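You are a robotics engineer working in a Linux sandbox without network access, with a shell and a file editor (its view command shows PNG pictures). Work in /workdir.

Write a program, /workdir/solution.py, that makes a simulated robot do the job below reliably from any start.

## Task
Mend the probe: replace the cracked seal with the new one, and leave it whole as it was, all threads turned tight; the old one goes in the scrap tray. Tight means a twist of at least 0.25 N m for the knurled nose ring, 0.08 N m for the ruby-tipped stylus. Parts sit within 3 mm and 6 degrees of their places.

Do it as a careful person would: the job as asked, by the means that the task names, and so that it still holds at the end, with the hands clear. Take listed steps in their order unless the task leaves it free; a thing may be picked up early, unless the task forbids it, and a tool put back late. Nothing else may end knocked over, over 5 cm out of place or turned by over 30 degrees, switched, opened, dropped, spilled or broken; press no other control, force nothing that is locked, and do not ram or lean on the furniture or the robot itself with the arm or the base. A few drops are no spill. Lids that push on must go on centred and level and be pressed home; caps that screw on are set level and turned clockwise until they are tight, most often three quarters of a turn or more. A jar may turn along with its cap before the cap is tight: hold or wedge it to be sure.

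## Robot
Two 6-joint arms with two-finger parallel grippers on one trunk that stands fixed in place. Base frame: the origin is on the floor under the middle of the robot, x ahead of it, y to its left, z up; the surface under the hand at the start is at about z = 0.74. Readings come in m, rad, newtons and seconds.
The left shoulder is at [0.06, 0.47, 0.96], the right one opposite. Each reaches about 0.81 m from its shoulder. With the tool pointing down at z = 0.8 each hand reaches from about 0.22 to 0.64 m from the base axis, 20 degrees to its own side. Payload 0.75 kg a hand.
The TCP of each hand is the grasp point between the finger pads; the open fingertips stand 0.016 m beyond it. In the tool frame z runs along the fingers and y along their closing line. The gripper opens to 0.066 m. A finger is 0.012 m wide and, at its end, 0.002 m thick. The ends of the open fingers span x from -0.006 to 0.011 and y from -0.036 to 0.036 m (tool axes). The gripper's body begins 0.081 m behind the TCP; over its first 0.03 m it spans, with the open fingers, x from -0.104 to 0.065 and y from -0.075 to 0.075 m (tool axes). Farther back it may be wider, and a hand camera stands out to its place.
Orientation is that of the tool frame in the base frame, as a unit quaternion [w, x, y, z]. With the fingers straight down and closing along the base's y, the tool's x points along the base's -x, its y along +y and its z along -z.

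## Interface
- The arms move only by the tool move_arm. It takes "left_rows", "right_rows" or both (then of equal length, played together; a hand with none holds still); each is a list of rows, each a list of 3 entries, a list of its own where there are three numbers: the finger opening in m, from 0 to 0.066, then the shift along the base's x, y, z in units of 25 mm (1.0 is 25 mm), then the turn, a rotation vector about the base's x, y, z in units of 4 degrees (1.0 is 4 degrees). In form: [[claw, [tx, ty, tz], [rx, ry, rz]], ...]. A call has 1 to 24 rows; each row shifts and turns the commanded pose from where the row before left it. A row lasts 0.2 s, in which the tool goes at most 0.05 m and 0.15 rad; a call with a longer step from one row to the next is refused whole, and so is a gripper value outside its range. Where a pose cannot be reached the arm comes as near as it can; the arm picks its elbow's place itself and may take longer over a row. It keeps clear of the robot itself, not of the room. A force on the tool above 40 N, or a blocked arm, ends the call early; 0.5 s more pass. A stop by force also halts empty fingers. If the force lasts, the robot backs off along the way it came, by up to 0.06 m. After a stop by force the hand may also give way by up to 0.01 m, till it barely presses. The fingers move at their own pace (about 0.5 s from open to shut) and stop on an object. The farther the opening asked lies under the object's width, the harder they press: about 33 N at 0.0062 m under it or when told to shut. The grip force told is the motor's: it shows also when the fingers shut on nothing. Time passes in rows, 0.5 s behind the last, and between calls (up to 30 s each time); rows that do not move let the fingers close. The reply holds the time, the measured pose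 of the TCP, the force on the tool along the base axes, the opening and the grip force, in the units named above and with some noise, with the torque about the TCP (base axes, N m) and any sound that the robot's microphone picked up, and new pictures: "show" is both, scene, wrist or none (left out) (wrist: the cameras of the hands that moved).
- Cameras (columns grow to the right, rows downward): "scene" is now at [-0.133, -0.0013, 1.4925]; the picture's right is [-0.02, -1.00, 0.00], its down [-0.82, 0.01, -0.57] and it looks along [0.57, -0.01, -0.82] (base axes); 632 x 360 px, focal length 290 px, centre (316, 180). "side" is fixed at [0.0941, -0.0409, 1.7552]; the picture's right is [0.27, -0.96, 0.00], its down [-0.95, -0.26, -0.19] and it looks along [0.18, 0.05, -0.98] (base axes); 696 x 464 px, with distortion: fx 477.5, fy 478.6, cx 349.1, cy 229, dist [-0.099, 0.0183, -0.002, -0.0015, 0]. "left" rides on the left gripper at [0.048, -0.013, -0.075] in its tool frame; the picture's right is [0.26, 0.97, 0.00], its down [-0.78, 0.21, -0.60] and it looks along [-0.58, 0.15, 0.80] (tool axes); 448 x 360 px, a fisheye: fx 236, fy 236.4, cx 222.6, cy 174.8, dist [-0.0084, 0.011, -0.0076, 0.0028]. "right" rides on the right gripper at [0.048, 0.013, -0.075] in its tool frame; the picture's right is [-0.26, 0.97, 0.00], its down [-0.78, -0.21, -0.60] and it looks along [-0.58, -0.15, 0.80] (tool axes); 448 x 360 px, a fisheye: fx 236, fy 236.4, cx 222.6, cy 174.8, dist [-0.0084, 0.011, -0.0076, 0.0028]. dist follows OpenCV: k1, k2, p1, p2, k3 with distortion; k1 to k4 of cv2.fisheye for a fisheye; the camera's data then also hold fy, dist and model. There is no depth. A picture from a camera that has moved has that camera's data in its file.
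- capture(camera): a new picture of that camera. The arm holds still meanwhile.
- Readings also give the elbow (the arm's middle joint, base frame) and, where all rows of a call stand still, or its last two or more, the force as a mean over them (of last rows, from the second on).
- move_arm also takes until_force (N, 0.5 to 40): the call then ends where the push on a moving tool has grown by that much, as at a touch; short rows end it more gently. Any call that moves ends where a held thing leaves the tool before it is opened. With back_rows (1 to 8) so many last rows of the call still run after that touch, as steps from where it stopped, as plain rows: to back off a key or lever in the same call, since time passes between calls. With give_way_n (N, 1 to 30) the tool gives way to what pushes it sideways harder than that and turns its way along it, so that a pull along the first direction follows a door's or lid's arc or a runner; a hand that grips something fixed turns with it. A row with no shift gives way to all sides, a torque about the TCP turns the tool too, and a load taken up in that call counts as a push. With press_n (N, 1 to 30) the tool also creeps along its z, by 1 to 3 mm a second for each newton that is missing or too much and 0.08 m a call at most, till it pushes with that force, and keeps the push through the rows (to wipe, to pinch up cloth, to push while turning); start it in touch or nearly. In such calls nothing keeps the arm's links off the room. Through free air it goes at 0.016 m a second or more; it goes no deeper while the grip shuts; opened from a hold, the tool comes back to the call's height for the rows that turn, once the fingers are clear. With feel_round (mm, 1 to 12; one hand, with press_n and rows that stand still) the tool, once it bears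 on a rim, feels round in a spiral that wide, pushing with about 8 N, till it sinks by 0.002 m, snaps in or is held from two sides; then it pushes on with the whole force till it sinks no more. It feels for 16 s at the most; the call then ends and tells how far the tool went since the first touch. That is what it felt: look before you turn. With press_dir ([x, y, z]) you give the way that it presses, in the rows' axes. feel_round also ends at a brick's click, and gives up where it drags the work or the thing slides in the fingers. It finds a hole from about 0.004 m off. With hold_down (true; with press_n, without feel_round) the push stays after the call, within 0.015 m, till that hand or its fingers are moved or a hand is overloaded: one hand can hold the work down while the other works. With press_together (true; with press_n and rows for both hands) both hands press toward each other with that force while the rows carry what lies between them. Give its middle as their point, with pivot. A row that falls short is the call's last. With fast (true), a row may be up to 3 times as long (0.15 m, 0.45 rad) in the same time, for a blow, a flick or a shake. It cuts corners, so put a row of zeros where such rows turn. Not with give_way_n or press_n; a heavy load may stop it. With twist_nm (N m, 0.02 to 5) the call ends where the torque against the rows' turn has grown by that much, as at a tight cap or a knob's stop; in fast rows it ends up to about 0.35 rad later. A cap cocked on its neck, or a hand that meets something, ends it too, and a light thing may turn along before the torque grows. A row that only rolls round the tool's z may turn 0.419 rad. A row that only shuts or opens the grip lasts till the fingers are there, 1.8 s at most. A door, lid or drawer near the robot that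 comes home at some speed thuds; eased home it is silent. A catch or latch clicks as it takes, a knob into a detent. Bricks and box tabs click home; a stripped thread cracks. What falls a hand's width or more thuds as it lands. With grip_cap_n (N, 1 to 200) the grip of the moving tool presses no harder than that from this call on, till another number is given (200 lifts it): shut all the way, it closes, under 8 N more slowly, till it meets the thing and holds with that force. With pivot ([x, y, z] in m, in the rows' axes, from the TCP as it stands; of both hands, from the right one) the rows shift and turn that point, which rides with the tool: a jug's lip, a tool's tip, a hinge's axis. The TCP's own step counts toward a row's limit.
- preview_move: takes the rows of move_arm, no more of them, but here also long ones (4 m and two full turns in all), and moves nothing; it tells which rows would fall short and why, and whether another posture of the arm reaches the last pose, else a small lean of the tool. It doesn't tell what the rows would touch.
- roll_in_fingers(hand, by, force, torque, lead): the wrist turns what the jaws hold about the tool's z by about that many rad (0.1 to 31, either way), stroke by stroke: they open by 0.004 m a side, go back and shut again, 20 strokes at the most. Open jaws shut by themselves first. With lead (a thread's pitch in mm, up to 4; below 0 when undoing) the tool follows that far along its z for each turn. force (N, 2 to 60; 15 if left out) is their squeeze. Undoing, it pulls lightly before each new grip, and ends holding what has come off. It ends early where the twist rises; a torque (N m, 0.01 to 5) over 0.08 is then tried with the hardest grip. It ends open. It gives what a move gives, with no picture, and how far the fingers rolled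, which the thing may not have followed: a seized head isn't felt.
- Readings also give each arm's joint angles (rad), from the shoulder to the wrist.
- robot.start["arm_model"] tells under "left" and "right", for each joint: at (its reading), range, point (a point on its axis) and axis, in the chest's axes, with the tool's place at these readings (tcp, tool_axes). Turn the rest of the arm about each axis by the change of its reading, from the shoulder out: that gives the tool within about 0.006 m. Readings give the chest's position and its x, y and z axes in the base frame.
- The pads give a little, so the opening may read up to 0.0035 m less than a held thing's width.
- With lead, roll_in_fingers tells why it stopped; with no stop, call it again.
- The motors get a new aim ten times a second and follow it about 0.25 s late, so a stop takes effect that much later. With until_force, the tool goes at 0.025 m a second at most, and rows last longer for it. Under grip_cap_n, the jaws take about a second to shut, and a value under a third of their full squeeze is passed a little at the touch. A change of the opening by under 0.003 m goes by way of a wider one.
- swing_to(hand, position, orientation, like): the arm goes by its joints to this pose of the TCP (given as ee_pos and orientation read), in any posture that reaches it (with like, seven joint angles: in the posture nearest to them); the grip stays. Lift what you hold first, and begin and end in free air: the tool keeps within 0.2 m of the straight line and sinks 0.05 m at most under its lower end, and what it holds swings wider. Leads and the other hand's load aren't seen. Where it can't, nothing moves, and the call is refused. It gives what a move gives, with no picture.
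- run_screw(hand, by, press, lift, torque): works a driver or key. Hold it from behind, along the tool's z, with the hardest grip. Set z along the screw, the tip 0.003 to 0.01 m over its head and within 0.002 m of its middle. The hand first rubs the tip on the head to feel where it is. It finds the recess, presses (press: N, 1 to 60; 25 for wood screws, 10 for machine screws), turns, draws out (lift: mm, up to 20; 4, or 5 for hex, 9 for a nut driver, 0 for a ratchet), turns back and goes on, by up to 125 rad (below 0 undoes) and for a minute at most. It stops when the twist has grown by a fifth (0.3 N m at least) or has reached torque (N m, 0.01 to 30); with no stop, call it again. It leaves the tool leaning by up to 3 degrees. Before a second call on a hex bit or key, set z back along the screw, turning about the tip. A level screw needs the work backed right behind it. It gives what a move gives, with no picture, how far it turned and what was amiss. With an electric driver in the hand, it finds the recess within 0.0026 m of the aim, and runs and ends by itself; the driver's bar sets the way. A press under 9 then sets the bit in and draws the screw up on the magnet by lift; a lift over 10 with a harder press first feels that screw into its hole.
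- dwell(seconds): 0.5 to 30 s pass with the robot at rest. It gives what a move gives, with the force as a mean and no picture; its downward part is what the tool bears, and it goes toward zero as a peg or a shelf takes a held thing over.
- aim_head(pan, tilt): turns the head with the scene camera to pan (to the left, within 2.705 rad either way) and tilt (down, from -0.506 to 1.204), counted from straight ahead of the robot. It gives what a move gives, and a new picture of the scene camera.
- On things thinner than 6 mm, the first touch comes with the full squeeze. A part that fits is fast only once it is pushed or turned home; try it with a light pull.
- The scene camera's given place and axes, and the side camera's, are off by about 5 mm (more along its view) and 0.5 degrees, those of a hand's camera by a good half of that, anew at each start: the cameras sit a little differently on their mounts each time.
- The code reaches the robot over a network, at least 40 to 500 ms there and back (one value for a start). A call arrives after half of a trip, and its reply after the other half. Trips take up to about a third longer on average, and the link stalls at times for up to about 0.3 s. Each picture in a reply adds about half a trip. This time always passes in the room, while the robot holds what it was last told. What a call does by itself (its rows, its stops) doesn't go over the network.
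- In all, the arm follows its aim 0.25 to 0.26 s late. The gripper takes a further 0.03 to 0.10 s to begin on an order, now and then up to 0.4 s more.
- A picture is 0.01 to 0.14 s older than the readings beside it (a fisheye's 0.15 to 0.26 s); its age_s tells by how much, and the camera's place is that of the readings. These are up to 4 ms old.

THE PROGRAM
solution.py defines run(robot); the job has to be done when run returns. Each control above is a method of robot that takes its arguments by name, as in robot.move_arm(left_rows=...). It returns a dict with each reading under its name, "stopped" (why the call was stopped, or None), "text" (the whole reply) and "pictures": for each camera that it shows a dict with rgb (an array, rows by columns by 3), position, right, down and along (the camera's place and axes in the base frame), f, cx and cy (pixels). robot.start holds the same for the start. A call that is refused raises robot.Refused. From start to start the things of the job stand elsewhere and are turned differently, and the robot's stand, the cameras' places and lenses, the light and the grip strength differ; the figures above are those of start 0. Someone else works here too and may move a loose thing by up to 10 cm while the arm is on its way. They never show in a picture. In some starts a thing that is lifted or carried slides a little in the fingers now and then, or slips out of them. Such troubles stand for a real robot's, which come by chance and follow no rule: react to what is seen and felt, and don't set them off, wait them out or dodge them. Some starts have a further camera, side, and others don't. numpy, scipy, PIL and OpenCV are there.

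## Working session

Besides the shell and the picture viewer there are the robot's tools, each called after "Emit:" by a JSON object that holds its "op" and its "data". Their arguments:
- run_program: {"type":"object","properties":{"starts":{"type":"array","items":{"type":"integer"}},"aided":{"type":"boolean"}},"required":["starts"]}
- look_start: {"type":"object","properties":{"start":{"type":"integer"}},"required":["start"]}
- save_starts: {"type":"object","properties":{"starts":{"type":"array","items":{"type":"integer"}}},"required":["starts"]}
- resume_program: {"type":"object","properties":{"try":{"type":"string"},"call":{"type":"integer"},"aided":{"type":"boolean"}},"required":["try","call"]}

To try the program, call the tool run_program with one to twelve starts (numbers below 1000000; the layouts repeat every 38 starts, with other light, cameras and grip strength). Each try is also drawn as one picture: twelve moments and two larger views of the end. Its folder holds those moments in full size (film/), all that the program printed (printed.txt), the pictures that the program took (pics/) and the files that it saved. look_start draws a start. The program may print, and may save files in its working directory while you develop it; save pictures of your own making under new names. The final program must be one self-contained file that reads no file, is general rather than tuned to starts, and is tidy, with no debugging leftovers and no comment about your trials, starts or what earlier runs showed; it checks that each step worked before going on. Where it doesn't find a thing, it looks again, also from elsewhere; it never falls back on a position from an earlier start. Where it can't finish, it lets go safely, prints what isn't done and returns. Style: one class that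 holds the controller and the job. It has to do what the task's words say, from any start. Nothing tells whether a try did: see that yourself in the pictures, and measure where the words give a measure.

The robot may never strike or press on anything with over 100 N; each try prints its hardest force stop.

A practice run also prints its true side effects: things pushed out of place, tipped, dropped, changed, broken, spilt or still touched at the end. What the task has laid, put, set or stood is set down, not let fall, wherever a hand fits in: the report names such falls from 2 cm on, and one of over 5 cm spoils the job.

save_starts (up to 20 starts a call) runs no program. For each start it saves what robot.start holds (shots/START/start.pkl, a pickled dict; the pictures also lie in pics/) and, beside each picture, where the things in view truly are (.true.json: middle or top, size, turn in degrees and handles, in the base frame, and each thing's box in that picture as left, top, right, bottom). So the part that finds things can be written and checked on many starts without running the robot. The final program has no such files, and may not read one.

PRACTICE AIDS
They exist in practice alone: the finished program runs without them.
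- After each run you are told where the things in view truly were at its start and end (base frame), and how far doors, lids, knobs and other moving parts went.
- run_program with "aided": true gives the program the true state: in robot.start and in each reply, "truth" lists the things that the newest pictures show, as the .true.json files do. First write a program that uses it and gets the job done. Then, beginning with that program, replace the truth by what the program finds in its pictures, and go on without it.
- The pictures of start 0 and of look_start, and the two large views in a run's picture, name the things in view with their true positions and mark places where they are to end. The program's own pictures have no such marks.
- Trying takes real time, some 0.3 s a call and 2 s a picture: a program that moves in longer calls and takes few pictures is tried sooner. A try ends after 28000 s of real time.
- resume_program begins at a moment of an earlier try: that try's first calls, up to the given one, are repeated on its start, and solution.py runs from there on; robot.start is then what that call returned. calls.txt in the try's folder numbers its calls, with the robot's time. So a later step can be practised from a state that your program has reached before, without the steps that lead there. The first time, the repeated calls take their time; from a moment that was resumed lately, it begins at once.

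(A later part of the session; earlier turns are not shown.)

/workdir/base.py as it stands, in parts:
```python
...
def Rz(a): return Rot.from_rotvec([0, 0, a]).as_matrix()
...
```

```bash
cd /workdir; mkdir -p src; cat > src/a_geom.py <<'E'
"""Replace the seal of a touch probe with two soft arms, guided by the hand cameras."""
from types import SimpleNamespace

import cv2
import numpy as np
from scipy.ndimage import map_coordinates
from scipy.spatial.transform import Rotation

MM = 0.001
TABLE = 0.74
UP = np.array([0.0, 0.0, 1.0])
DOWN = np.diag([-1.0, 1.0, -1.0])
OPEN = 0.066
TIP = 16 * MM
JOINTS = [0, 1, 3, 4, 5, 6]
SLACK = np.array([5, 13, 3, 3, 2, 5]) * 1e-3
WRIST = 0.2
STRETCH = 0.598


# ---------------------------------------------------------------- poses

def turn(vector):
    return Rotation.from_rotvec(vector).as_matrix()


def rotvec(matrix):
    return Rotation.from_matrix(matrix).as_rotvec()


def frame(rotation=np.eye(3), position=(0, 0, 0)):
    pose = np.eye(4)
    pose[:3, :3], pose[:3, 3] = rotation, position
    return pose


def inverse(pose):
    return frame(pose[:3, :3].T, -pose[:3, :3].T @ pose[:3, 3])


def apply(pose, points):
    return np.asarray(points) @ pose[:3, :3].T + pose[:3, 3]


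def shifted(pose, by):
    return frame(pose[:3, :3], pose[:3, 3] + by)


def difference(goal, pose):
    """Shift and turn, along the base's axes, that take pose to goal."""
    return np.r_[goal[:3, 3] - pose[:3, 3], rotvec(goal[:3, :3] @ pose[:3, :3].T)]


def length(vector):
    return np.linalg.norm(vector, axis=-1)


def unit(vector):
    return vector / (length(vector)[..., None] + 1e-12)


# ---------------------------------------------------------------- shapes
# A shape is a list of convex solids, from back to front as seen from above: their
# corners, and the picture channel that is higher inside their outline than outside.

def lathe(*profile, sides=48):
    angle = np.arange(sides) * 2 * np.pi / sides
    return np.vstack([np.c_[r * np.cos(angle), r * np.sin(angle), np.full(sides, z)]
                      for r, z in profile]) * MM


def block(xs, ys, zs):
    return np.array([[x, y, z] for x in xs for y in ys for z in zs]) * MM


def raised(shape, height):
    return [(corners + height * UP, channel) for corners, channel in shape]


def fingers(gap):
    shape = []
    for side in (-1, 1):
        tip = block((-1.3, 8.5), (0, 1.9), (16,))
        root = block((-12.9, 15.2), (3.2, 16.1), (-16.9,))
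        tip, root = ((part + [0, gap / 2, 0]) * [1, side, 1] for part in (tip, root))
        shape += [(np.vstack([tip, root]), 'black'), (root, None)]
    return shape


HOLDER = [(block((-67.15, -40), (-11.67, 11.67), (0, 4.5)), 'red'),
          (block((40, 67.15), (-11.67, 11.67), (0, 4.5)), 'red'),
          (np.vstack([block((-44.6, 44.6), (-40.4, 40.4), (1.2, 33.6)),
                      block((-43.4, 43.4), (-41.6, 41.6), (1.2, 33.6)),
                      block((-43.2, 43.2), (-40.2, 40.2), (0, 35))]), 'red')]
BODY = HOLDER + [(lathe((32.15, 52.5)), 'grey'), (lathe((23, 52.5), (23, 86)), None)]
RING = [(lathe((23.85, 0.5), (23.85, 17.2)), None), (lathe((23.85, 17.2), (16, 23)), 'black')]
RUBY = lathe(*[(2.7 * np.cos(a), 48 + 2.7 * np.sin(a)) for a in np.linspace(-1.4, 1.4, 9)], sides=20)
STYLUS = [(lathe((8.9, 0), (8.9, 11.4)), None), (lathe((8.9, 11.4), (2, 20)), 'light'),
          (lathe((2, 20), (2, 47), sides=12), None), (RUBY, 'ruby')]


E
cat > src/b_vis.py <<'E'
# ---------------------------------------------------------------- pictures

def make_view(picture):
    rgb = np.asarray(picture['rgb'], np.float32)
    red, green, blue = cv2.split(cv2.GaussianBlur(rgb, (0, 0), 0.7))
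    axes = np.array([picture['right'], picture['down'], picture['along']]).T
    return SimpleNamespace(
        rgb=rgb, pose=frame(turn(rotvec(axes)), picture['position']),
        focal=np.array([picture['f'], picture.get('fy', picture['f'])]),
        centre=np.array([picture['cx'], picture['cy']]),
        lens=np.r_[np.asarray(picture['dist'])[::-1], 1] if picture.get('model') == 'fisheye' else None,
        hidden=np.zeros(red.shape, bool),
        channels=dict(red=red - green, ruby=red - green, grey=green - red, green=green - red,
                      light=(red + green + blue) / 3, black=-red))


def project(view, points):
    """Pixels of points given in the camera's frame."""
    points = np.atleast_2d(points)
    off = length(points[:, :2]) + 1e-12
    angle = np.arctan2(off, points[:, 2])
    if view.lens is None:
        radius = np.tan(np.minimum(angle, 1.5))
    else:
        radius = angle * np.polyval(view.lens, angle ** 2)
    return points[:, :2] * (radius / off)[:, None] * view.focal + view.centre


def rays(view, pixels):
    """Directions of pixels in the camera's frame."""
    flat = (np.atleast_2d(pixels) - view.centre) / view.focal
    radius = length(flat) + 1e-12
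    angle = np.arctan(radius)
    for _ in range(0 if view.lens is None else 6):
        angle = radius / np.polyval(view.lens, angle ** 2)
    return np.c_[flat * (np.sin(angle) / radius)[:, None], np.cos(angle)]


def pixel_values(image, pixels):
    rows = np.clip(np.rint(pixels[..., 1]), 0, image.shape[0] - 1).astype(int)
    columns = np.clip(np.rint(pixels[..., 0]), 0, image.shape[1] - 1).astype(int)
    return image[rows, columns]


def in_picture(view, pixels):
    return ((pixels > 3) & (pixels < np.array(view.hidden.shape[::-1]) - 4)).all(-1)


def outline(view, shape, pose, spacing=3.0):
    """Visible outline of a shape at pose (camera frame): channel, points, pixels, normals."""
    hulls = []
    for corners, _ in shape:
        seen = apply(pose, corners)
        flat = seen[:, :2] / np.maximum(seen[:, 2:], 1e-3)
        order = cv2.convexHull(flat.astype(np.float32), returnPoints=False)[:, 0]
        sides = np.roll(flat[order], -1, 0) - flat[order]
        outward = unit(np.c_[sides[:, 1], -sides[:, 0]])
        hulls.append((corners[order], outward, (flat[order] * outward).sum(1)))
    pieces = []
    for index, (_, channel) in enumerate(shape):
        if channel is None:
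            continue
        loop = np.vstack([hulls[index][0], hulls[index][0][:1]])
        way = np.r_[0, np.cumsum(length(np.diff(project(view, apply(pose, loop)), axis=0)) + 1e-9)]
        count = int(np.clip(way[-1] / spacing, 10, 200))
        at = (np.arange(count) + 0.5) / count * way[-1]
        side = np.searchsorted(way, at) - 1
        along = np.diff(loop, axis=0)[side]
        points = loop[side] + along * ((at - way[side]) / np.diff(way)[side])[:, None]
        seen = apply(pose, points)
        pixels = project(view, seen)
        keep = (seen[:, 2] > 0.01) & in_picture(view, pixels) & ~pixel_values(view.hidden, pixels)
        flat = seen[:, :2] / np.maximum(seen[:, 2:], 1e-3)
        for other, (_, outward, offset) in enumerate(hulls):
            if other > index or (other < index and shape[other][1] == channel):
                keep &= (flat @ outward.T - offset).max(1) > 2 / view.focal[0]
        tangent = project(view, apply(pose, points + unit(along) * 1e-4)) - pixels
        if keep.any():
            normals = unit(np.c_[tangent[:, 1], -tangent[:, 0]])
            pieces.append((channel, points[keep], pixels[keep], normals[keep]))
    return pieces


def find_edges(image, pixels, normals, reach):
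    """Where, along each normal, the image falls most steeply, and by how much."""
    steps = np.arange(-reach - 1.5, reach + 1.6, 0.5)
    spots = pixels[:, None] + normals[:, None] * steps[None, :, None]
    values = map_coordinates(image, [spots[..., 1], spots[..., 0]], order=1, mode='nearest')
    fall = values[:, :-4] - values[:, 4:]
    before, here, after, steps = fall[:, :-2], fall[:, 1:-1], fall[:, 2:], steps[3:-3]
    peaks = here * ((here >= before) & (here >= after))
    best = np.arange(len(pixels)), np.argmax(peaks * np.exp(-0.5 * (steps / reach) ** 2), 1)
    bend = np.minimum(before[best] - 2 * here[best] + after[best], -1e-6)
    offset = steps[best[1]] + np.clip(0.25 * (before[best] - after[best]) / bend, -0.5, 0.5)
    return pixels + normals * offset[:, None], peaks[best]


def slide_onto(view, shape, pose, span):
    """Slide a shape over the picture, by up to span pixels, to where its outline fits best."""
    pieces = outline(view, shape, pose, 5.0)
    if not pieces:
        return pose
    steps = np.arange(-span, span + 1, 2.0)
    shifts = np.stack(np.meshgrid(steps, steps), -1).reshape(-1, 1, 2)
    score = 0
    for channel, _, pixels, normals in pieces:
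        inner, outer = (pixel_values(view.channels[channel], pixels + shifts + side * normals) for side in (-3, 3))
        score = score + np.clip(inner - outer, -10, 35).sum(1)
    middle = np.vstack([piece[2] for piece in pieces]).mean(0)
    old, new = rays(view, [middle, middle + shifts[np.argmax(score), 0]])
    return frame(turn(np.cross(old, new))) @ pose


def fit_shape(view, shape, pose, freedom, reaches=(9, 6, 4, 3, 2, 2)):
    """Fit a shape's outline to the picture.

    freedom is how far the pose may be off: shifts along and turns about the shape's own axes.
    Gives the pose, the share of the visible outline that fits, and that outline's point count.
    """
    def moved(change):
        return pose @ frame(turn(change[3:] * freedom[3:]), change[:3] * freedom[:3])

    freedom, change = np.asarray(freedom, float), np.zeros(6)
    for reach in reaches:
        pieces = outline(view, shape, moved(change))
        if not pieces:
            return pose, 0.0, 0
        found = [find_edges(view.channels[channel], pixels, normals, reach) for channel, _, pixels, normals in pieces]
        points, normals = (np.vstack([piece[k] for piece in pieces]) for k in (1, 3))
        edges, strength = (np.concatenate([pair[k] for pair in found]) for k in (0, 1))

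        def misses(change):
            return ((project(view, apply(moved(change), points)) - edges) * normals).sum(1)

        scale = max(0.4, reach / 5)
        for _ in range(3):
            miss = misses(change)
            slope = np.array([misses(change + step) - miss for step in np.eye(6) * 1e-3]).T * 1e3
            weight = (strength > 7) * np.minimum(strength / 25, 1) ** 2 / (scale ** 2 + miss ** 2) / 4
            change = change - np.linalg.solve(slope.T @ (slope * weight[:, None]) + np.eye(6),
                                              slope.T @ (weight * miss) + change)
    return moved(change), float(np.mean((abs(misses(change)) < 0.9) & (strength > 7))), len(points)


E
cat > src/c_ctl.py <<'E'
class Mender:
    """The controller of both arms, and the job."""

    def __init__(self, robot):
        self.robot = robot
        self.state = robot.start
        self.hands = {}
        for name in ('left', 'right'):
            model = robot.start['arm_model'][name]
            chest = np.array(robot.start['chest position'])
            hand = SimpleNamespace(name=name, model=model, chest=chest, shoulder=chest + model['point'][1],
                                   opening=OPEN, slack=np.zeros(6), bias=np.zeros(6))
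            hand.mount = inverse(self.reading(hand)) @ make_view(robot.start['pictures'][name]).pose
            self.hands[name] = hand
        self.probe = None

    # ------------------------------------------------------------ readings

    def read(self, hand, what):
        return np.array(self.state[f'{hand.name}_{what}'], float)

    def reading(self, hand):
        return frame(Rotation.from_quat(np.roll(self.read(hand, 'orientation'), -1)).as_matrix(),
                     self.read(hand, 'ee_pos'))

    def heading(self, hand, position):
        """The turn about the vertical that points x from the shoulder at position."""
        out = position[:2] - hand.shoulder[:2]
        return turn(np.arctan2(out[1], out[0]) * UP)

    def pose(self, hand):
        """The tool's pose, with the error that the camera last found taken out."""
        pose = self.reading(hand)
        tilt = turn(self.heading(hand, pose[:3, 3]) @ hand.bias[3:])
        return frame(tilt @ pose[:3, :3], pose[:3, 3] + hand.bias[:3])

    def kinematics(self, hand, angles):
        """The tool's pose and its Jacobian at these joint angles."""
        model, chain, lines = hand.model, frame(position=hand.chest), []
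        for angle, joint in zip(angles, JOINTS):
            axis, point = unit(np.array(model['axis'][joint])), np.array(model['point'][joint])
            lines.append((chain[:3, :3] @ axis, apply(chain, point)))
            swing = turn(axis * (angle - model['at'][joint]))
            chain = chain @ frame(swing, point - swing @ point)
        tool = chain @ frame(turn(rotvec(np.array(model['tool_axes']).T)), model['tcp'])
        return tool, np.array([np.r_[np.cross(axis, tool[:3, 3] - point), axis] for axis, point in lines]).T

    # ------------------------------------------------------------ motion

    def call(self, control, **arguments):
        self.state = getattr(self.robot, control)(**arguments)
        return self.state

    def step(self, hand, move=np.zeros(6), pace=0.03, rest=0, **options):
        """Shift and turn the commanded pose by move, at pace metres a row."""
        move = np.asarray(move, float)
        count = max(1, int(np.ceil(max(length(move[:3]) / pace, length(move[3:]) / 0.14))))
        row = [hand.opening, (move[:3] / count / 0.025).tolist(), (np.degrees(move[3:]) / count / 4).tolist()]
        rows = [row] * count + [[hand.opening, [0, 0, 0], [0, 0, 0]]] * rest
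        for first in range(0, len(rows), 24):
            if self.call('move_arm', **{hand.name + '_rows': rows[first:first + 24]}, **options)['stopped']:
                break
        return self.state

    def nudge(self, hand, move, **options):
        """A step that also takes up the slack of the joints that change direction."""
        before = self.read(hand, 'joint angles')[JOINTS]
        jacobian = self.kinematics(hand, before)[1]
        weighted = jacobian.T * [1, 1, 1, 0.04, 0.04, 0.04]
        wanted = np.linalg.solve(weighted @ jacobian + 2e-5 * np.eye(6), weighted @ move)
        extra = (np.sign(wanted) * SLACK - hand.slack) * np.clip(abs(wanted) / 0.004, 0, 1)
        self.step(hand, move + jacobian @ extra, **options)
        went = self.read(hand, 'joint angles')[JOINTS] - before
        hand.slack = np.where(abs(went) > 0.005, np.sign(went) * SLACK,
                              np.clip(hand.slack + wanted + extra - went, -SLACK, SLACK))
        return self.state

    def go(self, hand, goal, within=3 * MM, height=None, tries=8, **options):
        """Bring the tool to goal, correcting by the readings till it is there."""
        for attempt in range(tries + 1):
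            miss = difference(goal, self.pose(hand))
            if (length(miss[:2]) < within and abs(miss[2]) < (height or within)
                    and length(miss[3:]) < 0.008 + 5 * within):
                return True
            if attempt == tries or self.nudge(hand, miss * (1 if attempt < 2 else 0.7), **options)['stopped']:
                return False

    def upright(self, hand, position, roll=0.0):
        """The tool pointing down at position, leaning out only as far as the arm's reach asks."""
        heading = self.heading(hand, np.asarray(position))
        for lean in np.arange(0, 1.2, 0.01):
            rotation = heading @ turn([0, -lean, 0]) @ turn(roll * UP) @ DOWN
            if length(position - WRIST * rotation[:, 2] - hand.shoulder) < STRETCH:
                break
        return frame(rotation, position)

    def grip(self, hand, opening, **options):
        hand.opening = opening
        self.step(hand, rest=1, **options)
        return float(self.read(hand, 'finger_gap'))

    # ------------------------------------------------------------ seeing

    def look(self, hand):
        view = make_view(self.robot.capture(camera=hand.name)['pictures'][hand.name])
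        gap = float(self.read(hand, 'finger_gap'))
        hidden = np.zeros(view.hidden.shape, np.uint8)
        for corners, _ in fingers(gap)[::2]:
            for near, far in ((0, 0.6), (0.6, 1.2), (1.2, 1.6)):
                piece = np.vstack([corners[:4] + (corners[4:] - corners[:4]) * share for share in (near, far)])
                pixels = project(view, apply(inverse(hand.mount), piece))
                cv2.fillConvexPoly(hidden, cv2.convexHull(np.rint(pixels).astype(np.int32)), 1)
        view.hidden = cv2.dilate(hidden, np.ones((7, 7), np.uint8)) > 0
        view.pose = self.pose(hand) @ hand.mount
        return view

    def calibrate_camera(self, hand):
        """Find how the hand's camera sits from where it shows the open fingers."""
        view = self.look(hand)
        view.hidden[:] = False
        nominal = inverse(hand.mount)
        shape = [(apply(nominal, corners), channel) for corners, channel in fingers(OPEN)]
        pose, share, _ = fit_shape(view, shape, slide_onto(view, shape, frame(), 0), [3 * MM, 3 * MM, 5 * MM] + [0.004] * 3,
                                   (16, 12, 8, 5, 3, 2, 2))
        if share > 0.7:
            hand.mount = inverse(pose @ nominal)
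        return share

    def sight_probe(self, hand, shape, span=0):
        """Measure the tool's true pose against the probe, which is screwed to the table."""
        view = self.look(hand)
        guess = inverse(view.pose) @ self.probe
        if span:
            guess = slide_onto(view, shape, guess, span)
        seen, share, count = fit_shape(view, shape, guess, [0.02] * 3 + [0.1] * 3)
        if share > 0.6 and count > 80:
            read = self.reading(hand)
            hand.bias = difference(self.probe @ inverse(hand.mount @ seen), read)
            hand.bias[3:] = self.heading(hand, read[:3, 3]).T @ hand.bias[3:]
        return share, count


E
cat > src/dev.py <<'E'
import pickle, time, traceback
np.set_printoptions(precision=2, suppress=True, linewidth=200)
class Dev(Mender):
    def __init__(s, robot):
        s.f = open('log.txt', 'w'); s.n = 0; s.views = []
        outer = s
        class R:
            Refused = robot.Refused; start = robot.start
            def __getattr__(_, name):
                def f(**k):
                    outer.n += 1
                    return getattr(robot, name)(**k)
                return f
        if STATE:
            s.__dict__.update(pickle.loads(STATE)); s.robot = R()
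        else:
            super().__init__(R())
    def log(s, *a): print(s.n, *a, file=s.f, flush=True)
    def where(s, hand):
        p = s.pose(hand); o = s.probe[:3, 3] if s.probe is not None else 0
        return 'p%s tilt%s q6 %.2f gap %.1f/%.0fN F%s T%s' % (np.round((p[:3, 3] - o) * 1e3, 1), np.round(np.degrees(p[:2, 2]), 1), s.read(hand, 'joint angles')[6], s.read(hand, 'finger_gap') * 1e3, s.read(hand, 'finger_force'), s.read(hand, 'wrist_force').round(0).astype(int), s.read(hand, 'ft_torque'))
    def call(s, control, **k):
        r = super().call(control, **k)
        h = k.get('hand') or ('left' if 'left_rows' in k else 'right')
        extra = [l for l in r['text'].split('\n') if not l.startswith(('left_', 'right_', 'chest', 'head', 't:')) and 'joints allow' not in l and 'mean' not in l]
        s.log(' ', control[:4], h[0], {a: (round(b, 3) if isinstance(b, float) else b) for a, b in k.items() if not a.endswith('rows') and a != 'hand'} or '', 't%.0f' % r['t'], s.where(s.hands[h]), ' | '.join(extra))
        return r
    def look(s, hand, *a, **k):
        v = super().look(hand, *a, **k)
        s.views.append(dict(n=s.n, hand=hand.name, rgb=v.rgb.astype(np.uint8), pose=v.pose, focal=v.focal, centre=v.centre, lens=v.lens, hidden=np.packbits(v.hidden), mount=hand.mount, tool=s.pose(hand), probe=s.probe, gap=float(s.read(hand, 'finger_gap'))))
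        return v
    def checkpoint(s, name):
        d = {k: v for k, v in s.__dict__.items() if k not in ('f', 'views', 'robot')}
        d['state'] = {k: v for k, v in s.state.items() if k != 'pictures'}
        pickle.dump(d, open(f'ck_{name}.pkl', 'wb')); s.log('CHECKPOINT', name)
    def truth(s, cam):
        r = s.robot.capture(camera=cam)
        for t in r.get('truth', []):
            if any(w in t['name'] for w in ('seal', 'ring', 'stylus')) and 'bearing' not in t['name']:
                s.log('TRUTH', t['name'], (np.array(t['centre']) - s.probe[:3, 3]) * 1e3, 'yaw', t['yaw'], 'tilt', t['tilt'], t['foot_top_z'])
    def finish(s):
        pickle.dump(s.views, open('views.pkl', 'wb')); s.f.close()
def _wrap(name):
    def f(s, *a, **k):
        r = getattr(Mender, name)(s, *a, **k)
        hand = a[0] if a and hasattr(a[0], 'bias') else None
        s.log(name.upper(), r if not isinstance(r, np.ndarray) else np.round(r[:3, 3] * 1e3, 1) if r.shape == (4, 4) else np.round(r * 1e3, 1), ('bias %s %s' % (hand.bias[:3] * 1e3, np.degrees(hand.bias[3:]))) if hand and name == 'sight_probe' else '')
        return r
    setattr(Dev, name, f)
for _n in ('sight_probe', 'calibrate_camera'): _wrap(_n)
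def run(robot):
    m = Dev(robot)
    try: experiment(m)
    except Exception: m.log(traceback.format_exc()); print(traceback.format_exc()[-600:])
    finally: m.finish()
E
cat > mk.py <<'E'
import sys,glob
core=''.join(open(f).read() for f in sorted(glob.glob('src/?_*.py')))
open('core.py','w').write(core)
if sys.argv[1]=='final': open('solution.py','w').write(core.rstrip()+'\n'); sys.exit()
st=repr(open(sys.argv[2],'rb').read()) if len(sys.argv)>2 else 'None'
open('solution.py','w').write(core+'\nSTATE='+st+'\n'+open('src/dev.py').read()+open(sys.argv[1]).read())
E
cat > e1.py <<'E'
def experiment(m):
    t={t['name']:t for t in m.robot.start['truth']}['knurled nose ring']
    m.probe=frame(turn(np.radians(t['yaw'])*UP),t['centre'][:2]+[TABLE]); P=m.probe[:3,3]
    h,o=m.hands['left'],m.hands['right']
    m.go(o,m.upright(o,np.array([0.22,-0.40,1.05])),0.02)
    whole=BODY+raised(RING,86*MM)+raised(STYLUS,111*MM)
    m.go(h,m.upright(h,P+[0,0,0.21],-1.2),0.005)
    m.calibrate_camera(h)
    m.sight_probe(h,whole,44)
    m.go(h,m.upright(h,P+[0,0,0.19]),0.002); m.sight_probe(h,whole)
    m.go(h,m.upright(h,P+[0,0,0.145]),0.002); m.sight_probe(h,whole)
    m.go(h,m.upright(h,P+[0,0,0.128]),0.0007,tries=15); m.sight_probe(h,whole)
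    m.go(h,m.upright(h,P+[0,0,0.128]),0.0007,tries=15)
    m.checkpoint('a')
    m.grip(h,0.026); m.sight_probe(h,whole)
    for i in range(8):
        r=m.call('roll_in_fingers',hand='left',by=-6.3,force=25,lead=-1.0)
        m.truth('left'); m.look(h)
        if m.read(h,'finger_force')>3: break
    m.checkpoint('b')
E
python3 mk.py e1.py
```

```text
(no output)
```

Emit:
{"op": "run_program", "data": {"starts": [0], "aided": true}}

```text
start 0: the program ran to its end; ended at 73 s after 39 calls; force stops 0; side effects: tp stylus is still touched; picture: runs/007_start0/film.png
truly, at the start (base frame, m): new seal middle [0.358, 0.166, 0.745], turned -85.0 degrees; knurled nose ring middle [0.41, 0.05, 0.837], turned -90.0 degrees; ruby-tipped stylus middle [0.41, 0.05, 0.876], turned -90.0 degrees; scrap top [0.261, -0.204, 0.744], turned -116.0 degrees; scrap tray middle [0.261, -0.204, 0.754], turned -116.0 degrees; leaflet middle [0.623, -0.042, 0.873], turned -96.0 degrees
truly, at the end (base frame, m): new seal middle [0.358, 0.166, 0.745], turned -85.0 degrees; knurled nose ring middle [0.41, 0.05, 0.837], turned -90.0 degrees; ruby-tipped stylus middle [0.41, 0.05, 0.876], turned 24.0 degrees; scrap top [0.261, -0.204, 0.744], turned -116.0 degrees; leaflet middle [0.623, -0.042, 0.873], turned -96.0 degrees; scrap tray middle [0.261, -0.204, 0.754], turned -116.0 degrees
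```

```bash
cd /workdir; cat $(ls -d runs/* | tail -1)/log.txt | grep -v "new seal"
```

```text
1   move r  t2 p[-187.9 -453.3  317.8] tilt[0.2 1.2] q6 -0.04 gap 66.0/0N F[3 3 4] T[-0.08 -0.07 -0.13] 
2   move l  t6 p[ -2.1   0.1 203.5] tilt[-1.7  1.3] q6 -1.20 gap 66.0/0N F[-12  13  -3] T[-0.12  0.    0.1 ] 
3   move l  t7 p[  2.   -1.2 211.7] tilt[ 0.2 -0. ] q6 -1.21 gap 66.0/0N F[ 13 -15   2] T[0.01 0.09 0.12] 
4 CALIBRATE_CAMERA 1.0 
5 SIGHT_PROBE (0.9663865546218487, 238) bias [ 1.43  0.56 -0.9 ] [ 2.74  0.78 -2.15]
6   move l  t10 p[  4.8   4.9 190.5] tilt[3.8 2.4] q6 0.05 gap 66.0/0N F[  9 -10   2] T[ 0.07  0.13 -0.09] 
7   move l  t10 p[ -6.4  -2.1 185.5] tilt[-0.2  0.5] q6 0.04 gap 66.0/0N F[-12  12  -2] T[-0.02 -0.08  0.13] 
8   move l  t11 p[ -2.5   0.3 187.8] tilt[-0.5  0.3] q6 0.02 gap 66.0/0N F[-11  11  -3] T[-0.04 -0.14  0.13] 
9   move l  t12 p[ -0.2  -0.9 191.2] tilt[-0.1 -0. ] q6 0.02 gap 66.0/0N F[-8  9 -1] T[0.03 0.07 0.12] 
10 SIGHT_PROBE (0.959349593495935, 246) bias [ 1.32  0.72 -1.23] [ 2.87  0.97 -2.35]
11   move l  t13 p[  2.9  -0.8 147. ] tilt[ 0.3 -0.5] q6 0.01 gap 66.0/0N F[ 0 -2  4] T[0.12 0.05 0.11] 
12   move l  t14 p[ -2.3   0.  140.7] tilt[0.1 0.4] q6 0.02 gap 66.0/0N F[ 8 -7  1] T[ 0.    0.07 -0.1 ] 
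13   move l  t15 p[ -3.3   2.4 140.2] tilt[-0.6  0.6] q6 0.02 gap 66.0/0N F[-3  3 -3] T[ 0.01 -0.11 -0.16] 
14   move l  t16 p[ -0.2   0.8 145.6] tilt[-0.1  0.2] q6 0.02 gap 66.0/0N F[-5  6 -3] T[-0.12 -0.02  0.11] 
15 SIGHT_PROBE (0.8950819672131147, 305) bias [ 0.68  1.12 -2.59] [ 2.74  1.05 -2.72]
16   move l  t16 p[  1.9  -1.4 132.9] tilt[ 0.6 -0.9] q6 0.02 gap 66.0/0N F[ 1 -2  3] T[ 0.01  0.09 -0.06] 
17   move l  t17 p[ -0.6   2.8 125.4] tilt[-0.3  0.7] q6 0.02 gap 66.0/0N F[-8 10  0] T[-0.09 -0.03 -0.07] 
18   move l  t18 p[  0.2   0.  127.7] tilt[-0.2  0.1] q6 0.02 gap 66.0/0N F[-6  9 -1] T[ 0.13  0.05 -0.12] 
19 SIGHT_PROBE (0.8704819277108434, 332) bias [ 1.19  2.   -2.73] [ 2.97  1.2  -2.91]
20   move l  t19 p[  0.5  -1.  128. ] tilt[0.1 0.1] q6 0.02 gap 66.0/0N F[ 6 -6 -1] T[ 0.06  0.14 -0.02] 
21   move l  t20 p[  0.1  -1.3 127.1] tilt[ 0.3 -0. ] q6 0.02 gap 66.0/0N F[ 12 -13  -1] T[0.07 0.11 0.06] 
22   move l  t20 p[ -1.9  -1.5 128.8] tilt[-0.1 -0.4] q6 0.02 gap 66.0/0N F[ 10 -12  -2] T[-0.04 -0.12  0.12] 
23   move l  t21 p[ -1.9   0.  128.6] tilt[0.  0.1] q6 0.02 gap 66.0/0N F[ 1 -2  1] T[0.07 0.12 0.1 ] 
24   move l  t22 p[ -0.5   0.8 128.5] tilt[0.1 0.1] q6 0.02 gap 66.0/0N F[ 1 -1  1] T[ 0.09  0.11 -0.04] 
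25   move l  t23 p[ -0.1   1.6 128.3] tilt[-0.1  0.2] q6 0.02 gap 66.0/0N F[-7  8  0] T[-0.03 -0.13 -0.13] 
26   move l  t24 p[ -0.5   1.7 126.7] tilt[-0.3  0.4] q6 0.02 gap 66.0/0N F[-10  12  -1] T[-0.06 -0.15 -0.13] 
27   move l  t24 p[  0.9   0.  126.9] tilt[-0.1 -0.1] q6 0.02 gap 66.0/0N F[-7  9 -2] T[-0.01 -0.05 -0.13] 
28   move l  t25 p[  2.2  -1.  127.2] tilt[ 0.3 -0.3] q6 0.02 gap 66.0/0N F[ 10 -13   0] T[ 0.03  0.11 -0.05] 
29   move l  t26 p[  1.1  -0.3 127.1] tilt[-0.  -0.2] q6 0.02 gap 66.0/0N F[ 11 -12  -1] T[-0.04 -0.12 -0.04] 
30   move l  t26 p[  0.3   1.1 127.7] tilt[-0.  0.] q6 0.02 gap 66.0/0N F[ 10 -10  -4] T[-0.11 -0.04 -0.01] 
31   move l  t27 p[ -0.3   2.4 127.8] tilt[-0.1  0.3] q6 0.02 gap 66.0/0N F[-3  4 -2] T[-0.1   0.   -0.09] 
32   move l  t28 p[ -0.2   0.8 128.5] tilt[0.  0.1] q6 0.02 gap 66.0/0N F[-7  9 -2] T[-0.05 -0.09 -0.09] 
33   move l  t29 p[  0.1   0.2 130.9] tilt[-0.1  0.1] q6 0.02 gap 66.0/0N F[-9 11 -1] T[-0.05 -0.12 -0.1 ] 
34   move l  t30 p[  1.3  -1.2 130.5] tilt[ 0.3 -0.3] q6 0.02 gap 66.0/0N F[-1  3  2] T[ 0.13  0.02 -0.11] 
34 CHECKPOINT a
35   move l  t31 p[  0.9  -2.4 128.4] tilt[ 0.5 -0.5] q6 0.02 gap 25.8/0N F[ 4 -3  2] T[0.03 0.11 0.04] 
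36 SIGHT_PROBE (0.88, 300) bias [ 1.35  0.73 -1.63] [ 2.84  0.89 -2.79]
37   roll l {'by': -6.3, 'force': 25, 'lead': -1.0} t73 p[  0.9  -1.2 129.9] tilt[-0.8 -0.6] q6 3.06 gap 16.7/23N F[-4  3 -1] T[-0.14 -0.15 -0.12] fingers rolled: -2.234 | strokes: 6 | stopped: the arm has no room for the strokes
38 TRUTH knurled nose ring [ 0.  0. 97.] yaw -90.0 tilt 0 [0.826, 0.849]
38 TRUTH ruby-tipped stylus [  0.   0. 136.] yaw 24.0 tilt 0 [0.851, 0.902]
39 CHECKPOINT b
```

```bash
cd /workdir; cat > e2.py <<'E'
def roll(m,h,a,dz=0,**k):
    z=m.reading(h)[:3,2]
    return m.step(h,np.r_[0,0,dz,-z*a],**k)
def experiment(m):
    P=m.probe[:3,3]
    h,o=m.hands['left'],m.hands['right']
    whole=BODY+raised(RING,86*MM)+raised(STYLUS,111*MM)
    roll(m,h,-2.7)
    for k in range(3):
        m.grip(h,0.0,grip_cap_n=25)
        for i in range(4):
            roll(m,h,1.35,0.0003); m.truth('left')
        m.look(h)
        if k<2: m.grip(h,0.035); roll(m,h,-5.4); m.truth('left')
    m.checkpoint('b')
    for i in range(4):
        m.step(h,[0,0,0.006,0,0,0]); m.truth('left')
    m.look(h)
    m.checkpoint('c')
E
python3 mk.py e2.py runs/007_start0/ck_a.pkl
```

```text
(no output)
```

Emit:
{"op": "resume_program", "data": {"try": "007_start0", "call": 34, "aided": true}}

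```text
start 0: the program ran to its end; ended at 92 s after 48 calls; force stops 2, the hardest at 52 N; side effects: tp stylus is still touched; picture: runs/008_start0/film.png
truly, at the start (base frame, m): new seal middle [0.358, 0.166, 0.745], turned -85.0 degrees; knurled nose ring middle [0.41, 0.05, 0.837], turned -90.0 degrees; ruby-tipped stylus middle [0.41, 0.05, 0.876], turned -90.0 degrees; scrap top [0.261, -0.204, 0.744], turned -116.0 degrees; scrap tray middle [0.261, -0.204, 0.754], turned -116.0 degrees; leaflet middle [0.623, -0.042, 0.873], turned -96.0 degrees
truly, at the end (base frame, m): new seal middle [0.358, 0.166, 0.745], turned -85.0 degrees; knurled nose ring middle [0.41, 0.05, 0.837], turned -90.0 degrees; ruby-tipped stylus middle [0.41, 0.05, 0.877], turned -90.0 degrees; scrap top [0.261, -0.204, 0.744], turned -116.0 degrees; leaflet middle [0.623, -0.042, 0.873], turned -96.0 degrees; scrap tray middle [0.261, -0.204, 0.754], turned -116.0 degrees
```

```bash
cd /workdir; ls runs; cat $(ls -d runs/* | tail -1)/log.txt | grep -v -E "new seal|nose ring"
```

```text
003_start0
004_start0
005_start18
005_start22
005_start23
005_start29
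005_start3
005_start6
005_start7
005_start8
006_start10
006_start3
007_start0
008_start0
35   move l  t34 p[ -0.   -2.5 126.4] tilt[-1.5  1.3] q6 -2.67 gap 66.0/0N F[-2  3  1] T[-0.06  0.02  0.12] 
36   move l {'grip_cap_n': 25} t37 p[  0.6   0.5 125.9] tilt[-1.6  1.8] q6 -2.67 gap 17.0/22N F[-6  7  1] T[ 0.03 -0.02  0.08] 
37   move l  t39 p[  1.    1.8 125.5] tilt[-1.3  4.1] q6 -1.32 gap 17.0/22N F[-13  17   0] T[-0.35 -0.2  -0.08] 
38 TRUTH ruby-tipped stylus [  0.   0. 136.] yaw -26.0 tilt 0 [0.851, 0.902]
39   move l  t42 p[ -1.5   1.1 125.2] tilt[-1.1  6.8] q6 0.04 gap 16.7/22N F[-13  20   0] T[-0.33  0.21 -0.15] 
40 TRUTH ruby-tipped stylus [  0.   0. 136.] yaw 52.0 tilt 0 [0.851, 0.902]
41   move l  t45 p[ -1.9  -1.3 124.6] tilt[-0.3  9.3] q6 1.40 gap 17.7/25N F[-13  16   1] T[-0.52 -0.06 -0.13] 
42 TRUTH ruby-tipped stylus [  0.   0. 137.] yaw 133.0 tilt 0 [0.851, 0.902]
43   move l  t47 p[ -0.4  -2.1 125.4] tilt[ 0.1 11.4] q6 2.76 gap 16.7/22N F[-9 12  0] T[-0.21  0.21 -0.15] 
44 TRUTH ruby-tipped stylus [  0.   0. 137.] yaw -151.0 tilt 0 [0.851, 0.902]
46   move l  t49 p[ -0.5  -1.1 126.1] tilt[ 0.1 11.8] q6 2.77 gap 34.7/0N F[-12  16  -1] T[-0.14 -0.01 -0.16] 
47   move l  t54 p[  1.9  -2.8 126.5] tilt[-1.8 14.3] q6 -0.54 gap 34.7/0N F[-2  4  2] T[0.04 0.04 0.13] 
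48   move l  t58 p[  9.2   0.7 126.4] tilt[ 1.6 12.9] q6 -2.61 gap 34.3/0N F[ 15 -14   5] T[ 0.07 -0.07  0.15] 
49 TRUTH ruby-tipped stylus [  0.   0. 137.] yaw -151.0 tilt 0 [0.851, 0.902]
50   move l {'grip_cap_n': 25} t59 p[  4.1  -3.3 125.1] tilt[ 1.6 12.5] q6 -2.62 gap 17.3/22N F[-9 13  0] T[-0.37 -0.25  0.1 ] 
51   move l  t62 p[  4.7   6.2 126.8] tilt[ 0.9 14.7] q6 -1.28 gap 13.3/26N F[-4  9  5] T[-0.08  0.01 -0.28] 
52 TRUTH ruby-tipped stylus [  0.   0. 137.] yaw -92.0 tilt 0 [0.851, 0.902]
53   move l  t64 p[ -1.3  12.  129. ] tilt[ 0.8 17.9] q6 -0.54 gap 0.0/13N F[  9 -14   6] T[0.21 0.05 0.11] stops so far: 1, the hardest at 40 N | stopped in row 7 (left hand): the force on the tool passed its limit at 40 N (the readings are from after the stop); the commanded pose is now the measured one
54 TRUTH ruby-tipped stylus [  0.   0. 137.] yaw -97.0 tilt 0 [0.851, 0.902]
55   move l  t66 p[-11.9   9.2 129.2] tilt[ 0.2 19.9] q6 0.79 gap 2.4/33N F[-18  21   0] T[-0.72  0.55 -0.14] stops so far: 1, the hardest at 40 N
56 TRUTH ruby-tipped stylus [  0.   0. 137.] yaw -64.0 tilt 0 [0.851, 0.902]
57   move l  t68 p[-17.    5.  126.1] tilt[ 1.  21.7] q6 1.34 gap 0.0/26N F[  6 -11   1] T[-0.06 -0.17  0.13] stops so far: 1, the hardest at 40 N | stopped in row 6 (left hand): the held thing left the tool; the commanded pose is now the measured one
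58 TRUTH ruby-tipped stylus [  0.   0. 137.] yaw -59.0 tilt 0 [0.851, 0.902]
60   move l  t69 p[-17.9   3.9 131.5] tilt[ 1.1 21.4] q6 1.34 gap 35.0/0N F[-11  14  -1] T[-0.03  0.01  0.12] stops so far: 1, the hardest at 40 N
61   move l  t75 p[  2.8  18.2 138.5] tilt[ 0.1 23.1] q6 -1.79 gap 35.0/1N F[4 5 5] T[-0.08 -0.36  0.2 ] left hand out of reach, approached as far as the arm can: row 23 (row 23: joint 2 at its end (1 is at the shoulder); short by 0.002 m and 0.07 rad) | stops so far: 1, the hardest at 40 N
62   move l  t77 p[ 23.   10.5 137.7] tilt[ 5.6 19.5] q6 -2.94 gap 35.4/1N F[-11  13  -2] T[-0.09 -0.16 -0.06] left hand out of reach, approached as far as the arm can: row 10 (row 10: joint 6 at its end (1 is at the shoulder); short by 0.001 m and 0.105 rad) | stops so far: 2, the hardest at 52 N | stopped in row 11 (left hand): the force on the tool passed its limit at 52 N (the readings are from after the stop); the commanded pose is now the measured one
63 TRUTH ruby-tipped stylus [  0.   0. 137.] yaw -92.0 tilt 0 [0.851, 0.902]
64   move l {'grip_cap_n': 25} t79 p[ 12.7  -2.2 134.9] tilt[ 5.5 18.4] q6 -2.94 gap 0.0/12N F[ 2 -6 -3] T[0.13 0.3  0.13] stops so far: 2, the hardest at 52 N
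65   move l  t82 p[ 20.4  11.6 134.5] tilt[ 4.3 20.7] q6 -1.62 gap 0.0/8N F[-1  3  0] T[ 0.12  0.06 -0.08] stops so far: 2, the hardest at 52 N
66 TRUTH ruby-tipped stylus [  0.   0. 137.] yaw -92.0 tilt 0 [0.851, 0.902]
67   move l  t84 p[ 23.6  13.4 133.7] tilt[ 5.4 21.4] q6 -0.74 gap 0.0/8N F[ 2 -1 -2] T[0.09 0.2  0.01] left hand out of reach, approached as far as the arm can: row 7 (row 7: joint 2 at its end (1 is at the shoulder); short by 0.002 m and 0.07 rad) | stops so far: 2, the hardest at 52 N
68 TRUTH ruby-tipped stylus [  0.   0. 137.] yaw -92.0 tilt 0 [0.851, 0.902]
69   move l  t86 p[ 20.4  24.1 134.5] tilt[ 4.4 24.5] q6 0.31 gap 0.0/8N F[-4  8  5] T[-0.78 -0.29 -0.88] left hand out of reach, approached as far as the arm can: row 9 (row 9: the arm is stretched; short by 0.002 m and 0.14 rad) | stops so far: 2, the hardest at 52 N
70 TRUTH ruby-tipped stylus [  0.   0. 137.] yaw -93.0 tilt 0 [0.851, 0.902]
71   move l  t88 p[ 12.   32.2 140.3] tilt[ 3.9 28.1] q6 0.96 gap 0.0/7N F[-15  19  14] T[-1.54 -0.76 -1.92] left hand out of reach, approached as far as the arm can: row 6 (row 6: joint 2 at its end (1 is at the shoulder); short by 0.002 m and 0.14 rad) | stops so far: 2, the hardest at 52 N
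72 TRUTH ruby-tipped stylus [  0.   0. 137.] yaw -90.0 tilt 0 [0.851, 0.902]
73 CHECKPOINT b
74   move l  t89 p[ 11.7  32.4 140.6] tilt[ 3.9 28.1] q6 0.96 gap 0.0/7N F[-12  17   9] T[-1.26 -0.64 -1.71] stops so far: 2, the hardest at 52 N
75 TRUTH ruby-tipped stylus [  0.   0. 137.] yaw -90.0 tilt 0 [0.851, 0.902]
76   move l  t90 p[ 11.7  32.4 140.6] tilt[ 3.9 28.2] q6 0.96 gap 0.0/8N F[-14  16  10] T[-1.06 -0.41 -1.54] left hand out of reach, approached as far as the arm can: row 1 (row 1: the arm is stretched; short by 0.007 m and 0.0 rad) | stops so far: 2, the hardest at 52 N
77 TRUTH ruby-tipped stylus [  0.   0. 137.] yaw -90.0 tilt 0 [0.851, 0.902]
78   move l  t91 p[ 11.9  31.9 141.5] tilt[ 4.  28.1] q6 0.97 gap 0.0/8N F[-11  14   5] T[-1.1  -0.67 -1.45] stops so far: 2, the hardest at 52 N
79 TRUTH ruby-tipped stylus [  0.   0. 137.] yaw -90.0 tilt 0 [0.851, 0.902]
80   move l  t92 p[ 13.3  29.9 145.3] tilt[ 4.6 27.5] q6 0.98 gap 0.0/8N F[-5  7  4] T[-0.09  0.24 -0.54] stops so far: 2, the hardest at 52 N
81 TRUTH ruby-tipped stylus [  0.   0. 137.] yaw -90.0 tilt 0 [0.851, 0.902]
82 CHECKPOINT c
```

```bash
cd /workdir; cat > e3.py <<'E'
def experiment(m):
    m.probe=frame(np.eye(3),[0.3,-0.03,0.74]); P=m.probe[:3,3]
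    h,o=m.hands['left'],m.hands['right']
    m.go(o,m.upright(o,np.array([0.22,-0.40,1.05])),0.02)
    m.go(h,m.upright(h,P+[0,0,0.25]),0.02)
    G=m.upright(h,P+[0,0,0.13]); m.go(h,G,0.002)
    out={}
    def rec(k): out.setdefault(k,[]).append(difference(m.pose(h),G))
    for i in range(6): m.step(h); rec('zero')
    for i in range(12): m.step(h,[1e-5*(-1)**i,0,0,0,0,0]); rec('tiny')
    for i in range(12): m.step(h,[0,0,1e-3*(-1)**i,0,0,0]); rec('z1')
    for i in range(12): m.step(h,[0,0,10e-3*(-1)**i,0,0,0]); rec('z10')
    for i in range(12): m.step(h,[0,0,10e-3*(-1)**i,0,0,0],pace=0.001); rec('z10slow')
    rng=np.random.default_rng(1)
    for trial in range(5):
        off=np.r_[rng.normal(size=2)*0.01,0.02,0,0,0]
        for pol in ('slack.7','plain1','plain.5','pos.7'):
            m.step(h,off)
            for i in range(10):
                e=difference(G,m.pose(h))
                if i<2: m.nudge(h,e)
                elif pol=='slack.7': m.nudge(h,e*.7)
                elif pol=='pos.7': m.step(h,e*[.7,.7,.3,0,0,0])
                else: m.step(h,e*float(pol[5:]))
                rec(pol)
    pickle.dump(out,open('o.pkl','wb'))
E
python3 mk.py e3.py
```

```text
(no output)
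```

Emit:
{"op": "run_program", "data": {"starts": [10], "aided": true}}

```text
start 10: the program ran to its end; ended at 244 s after 279 calls; force stops 0; side effects: none; picture: runs/009_start10/film.png
truly, at the start (base frame, m): new seal middle [0.567, 0.007, 0.745], turned 44.0 degrees; knurled nose ring middle [0.46, 0.1, 0.837], turned -90.0 degrees; ruby-tipped stylus middle [0.46, 0.1, 0.876], turned -90.0 degrees; scrap top [0.327, -0.081, 0.744], turned -75.0 degrees; scrap tray middle [0.327, -0.081, 0.754], turned -75.0 degrees
truly, at the end (base frame, m): new seal middle [0.567, 0.007, 0.745], turned 44.0 degrees; knurled nose ring middle [0.46, 0.1, 0.837], turned -90.0 degrees; ruby-tipped stylus middle [0.46, 0.1, 0.876], turned -90.0 degrees; scrap top [0.327, -0.081, 0.744], turned -75.0 degrees; scrap tray middle [0.327, -0.081, 0.754], turned -75.0 degrees; leaflet middle [0.723, 0.136, 0.873], turned -90.0 degrees
```

```bash
cd /workdir; python3 -c "
from base import *
import glob
o=pickle.load(open(sorted(glob.glob('runs/*'))[-1]+'/o.pkl','rb'))
A=Rz(np.arctan2(-.5,.24))
g=lambda a:' '.join('%5.1f'%x for x in a)
for k,v in o.items():
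    v=np.array(v); p=v[:,:3]@A*1e3
    print(k)
    if len(v)<20:
        for a in range(3): print('  ','rtz'[a],g(p[:,a]))
    else:
        p=p.reshape(5,10,3)
        for a in range(3): print('  rms','rtz'[a],g(np.sqrt((p[:,:,a]**2).mean(0))))
"
```

```text
zero
   r   2.1   2.1   2.0   2.0   2.0   1.9
   t  -0.0  -0.1  -0.2  -0.2  -0.3  -0.4
   z   0.3   0.3   0.3   0.2   0.2   0.2
tiny
   r   1.9   2.0   2.0   2.1   2.0   2.0   2.0   2.0   2.0   2.0   2.0   2.0
   t  -0.4  -0.5  -0.5  -1.0  -1.1  -1.1  -1.2  -1.2  -1.3  -1.3  -1.4  -1.4
   z   0.2   0.2   0.2   0.0   0.0  -0.1  -0.1  -0.1  -0.1  -0.1  -0.1  -0.1
z1
   r   2.0   1.9   1.5   2.0   2.1   2.3   2.3   2.4   2.3   2.6   2.7   3.6
   t  -1.4  -1.5  -1.0  -1.2  -1.2  -1.3  -1.3  -1.5  -1.4  -1.5  -1.5  -1.6
   z  -0.1  -0.1   0.5   1.5   1.6   1.6   1.7   1.7   1.8   2.0   2.0   2.0
z10
   r   0.2   3.2   0.4   4.5   1.1   4.4   1.5   5.6   2.1   5.2   0.8   3.7
   t  -1.7  -2.0  -1.7  -1.9  -1.7  -1.9  -1.8  -1.8  -1.9  -1.9  -2.0  -2.0
   z   3.7   1.1   4.0   4.2   4.4   3.7   5.7   5.5   6.6   5.0   4.9   2.4
z10slow
   r   2.8   5.5   2.0   5.8   2.4   5.7   1.5   6.0   2.5   3.8   1.9   5.2
   t  -1.7  -2.0  -2.0  -1.9  -1.9  -2.1  -1.9  -2.2  -2.3  -2.4  -2.3  -2.4
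   z   7.3   5.5   6.8   6.2   7.5   5.2   6.0   5.7   8.4   2.0   5.2   4.2
slack.7
  rms r   2.0   1.1   1.1   1.9   0.6   1.9   1.5   1.5   1.5   1.0
  rms t   1.6   0.7   0.9   1.3   1.0   1.0   0.9   1.4   0.8   0.7
  rms z   6.5   1.9   1.6   2.1   1.8   1.5   2.1   1.2   0.9   1.2
plain1
  rms r   1.4   1.2   1.3   1.2   1.5   1.5   2.0   1.1   1.5   1.4
  rms t   2.2   1.7   1.1   1.2   1.1   0.9   1.3   1.8   0.6   0.9
  rms z   7.8   2.0   1.8   2.6   2.7   3.4   3.5   1.2   2.3   2.7
plain.5
  rms r   1.7   1.8   1.6   1.1   1.1   1.4   0.3   1.2   0.9   1.4
  rms t   3.5   1.4   1.2   1.3   0.7   0.8   0.7   0.8   0.8   0.8
  rms z  11.8   2.7   2.2   1.7   1.8   2.4   2.2   2.3   2.8   2.6
pos.7
  rms r   2.0   1.2   1.5   0.9   1.0   0.6   0.9   1.1   0.9   0.8
  rms t   2.6   1.1   1.1   1.0   0.9   0.9   0.9   0.7   0.4   0.5
  rms z   8.6   3.6   2.8   2.3   2.1   2.6   2.9   2.2   1.6   2.1
```

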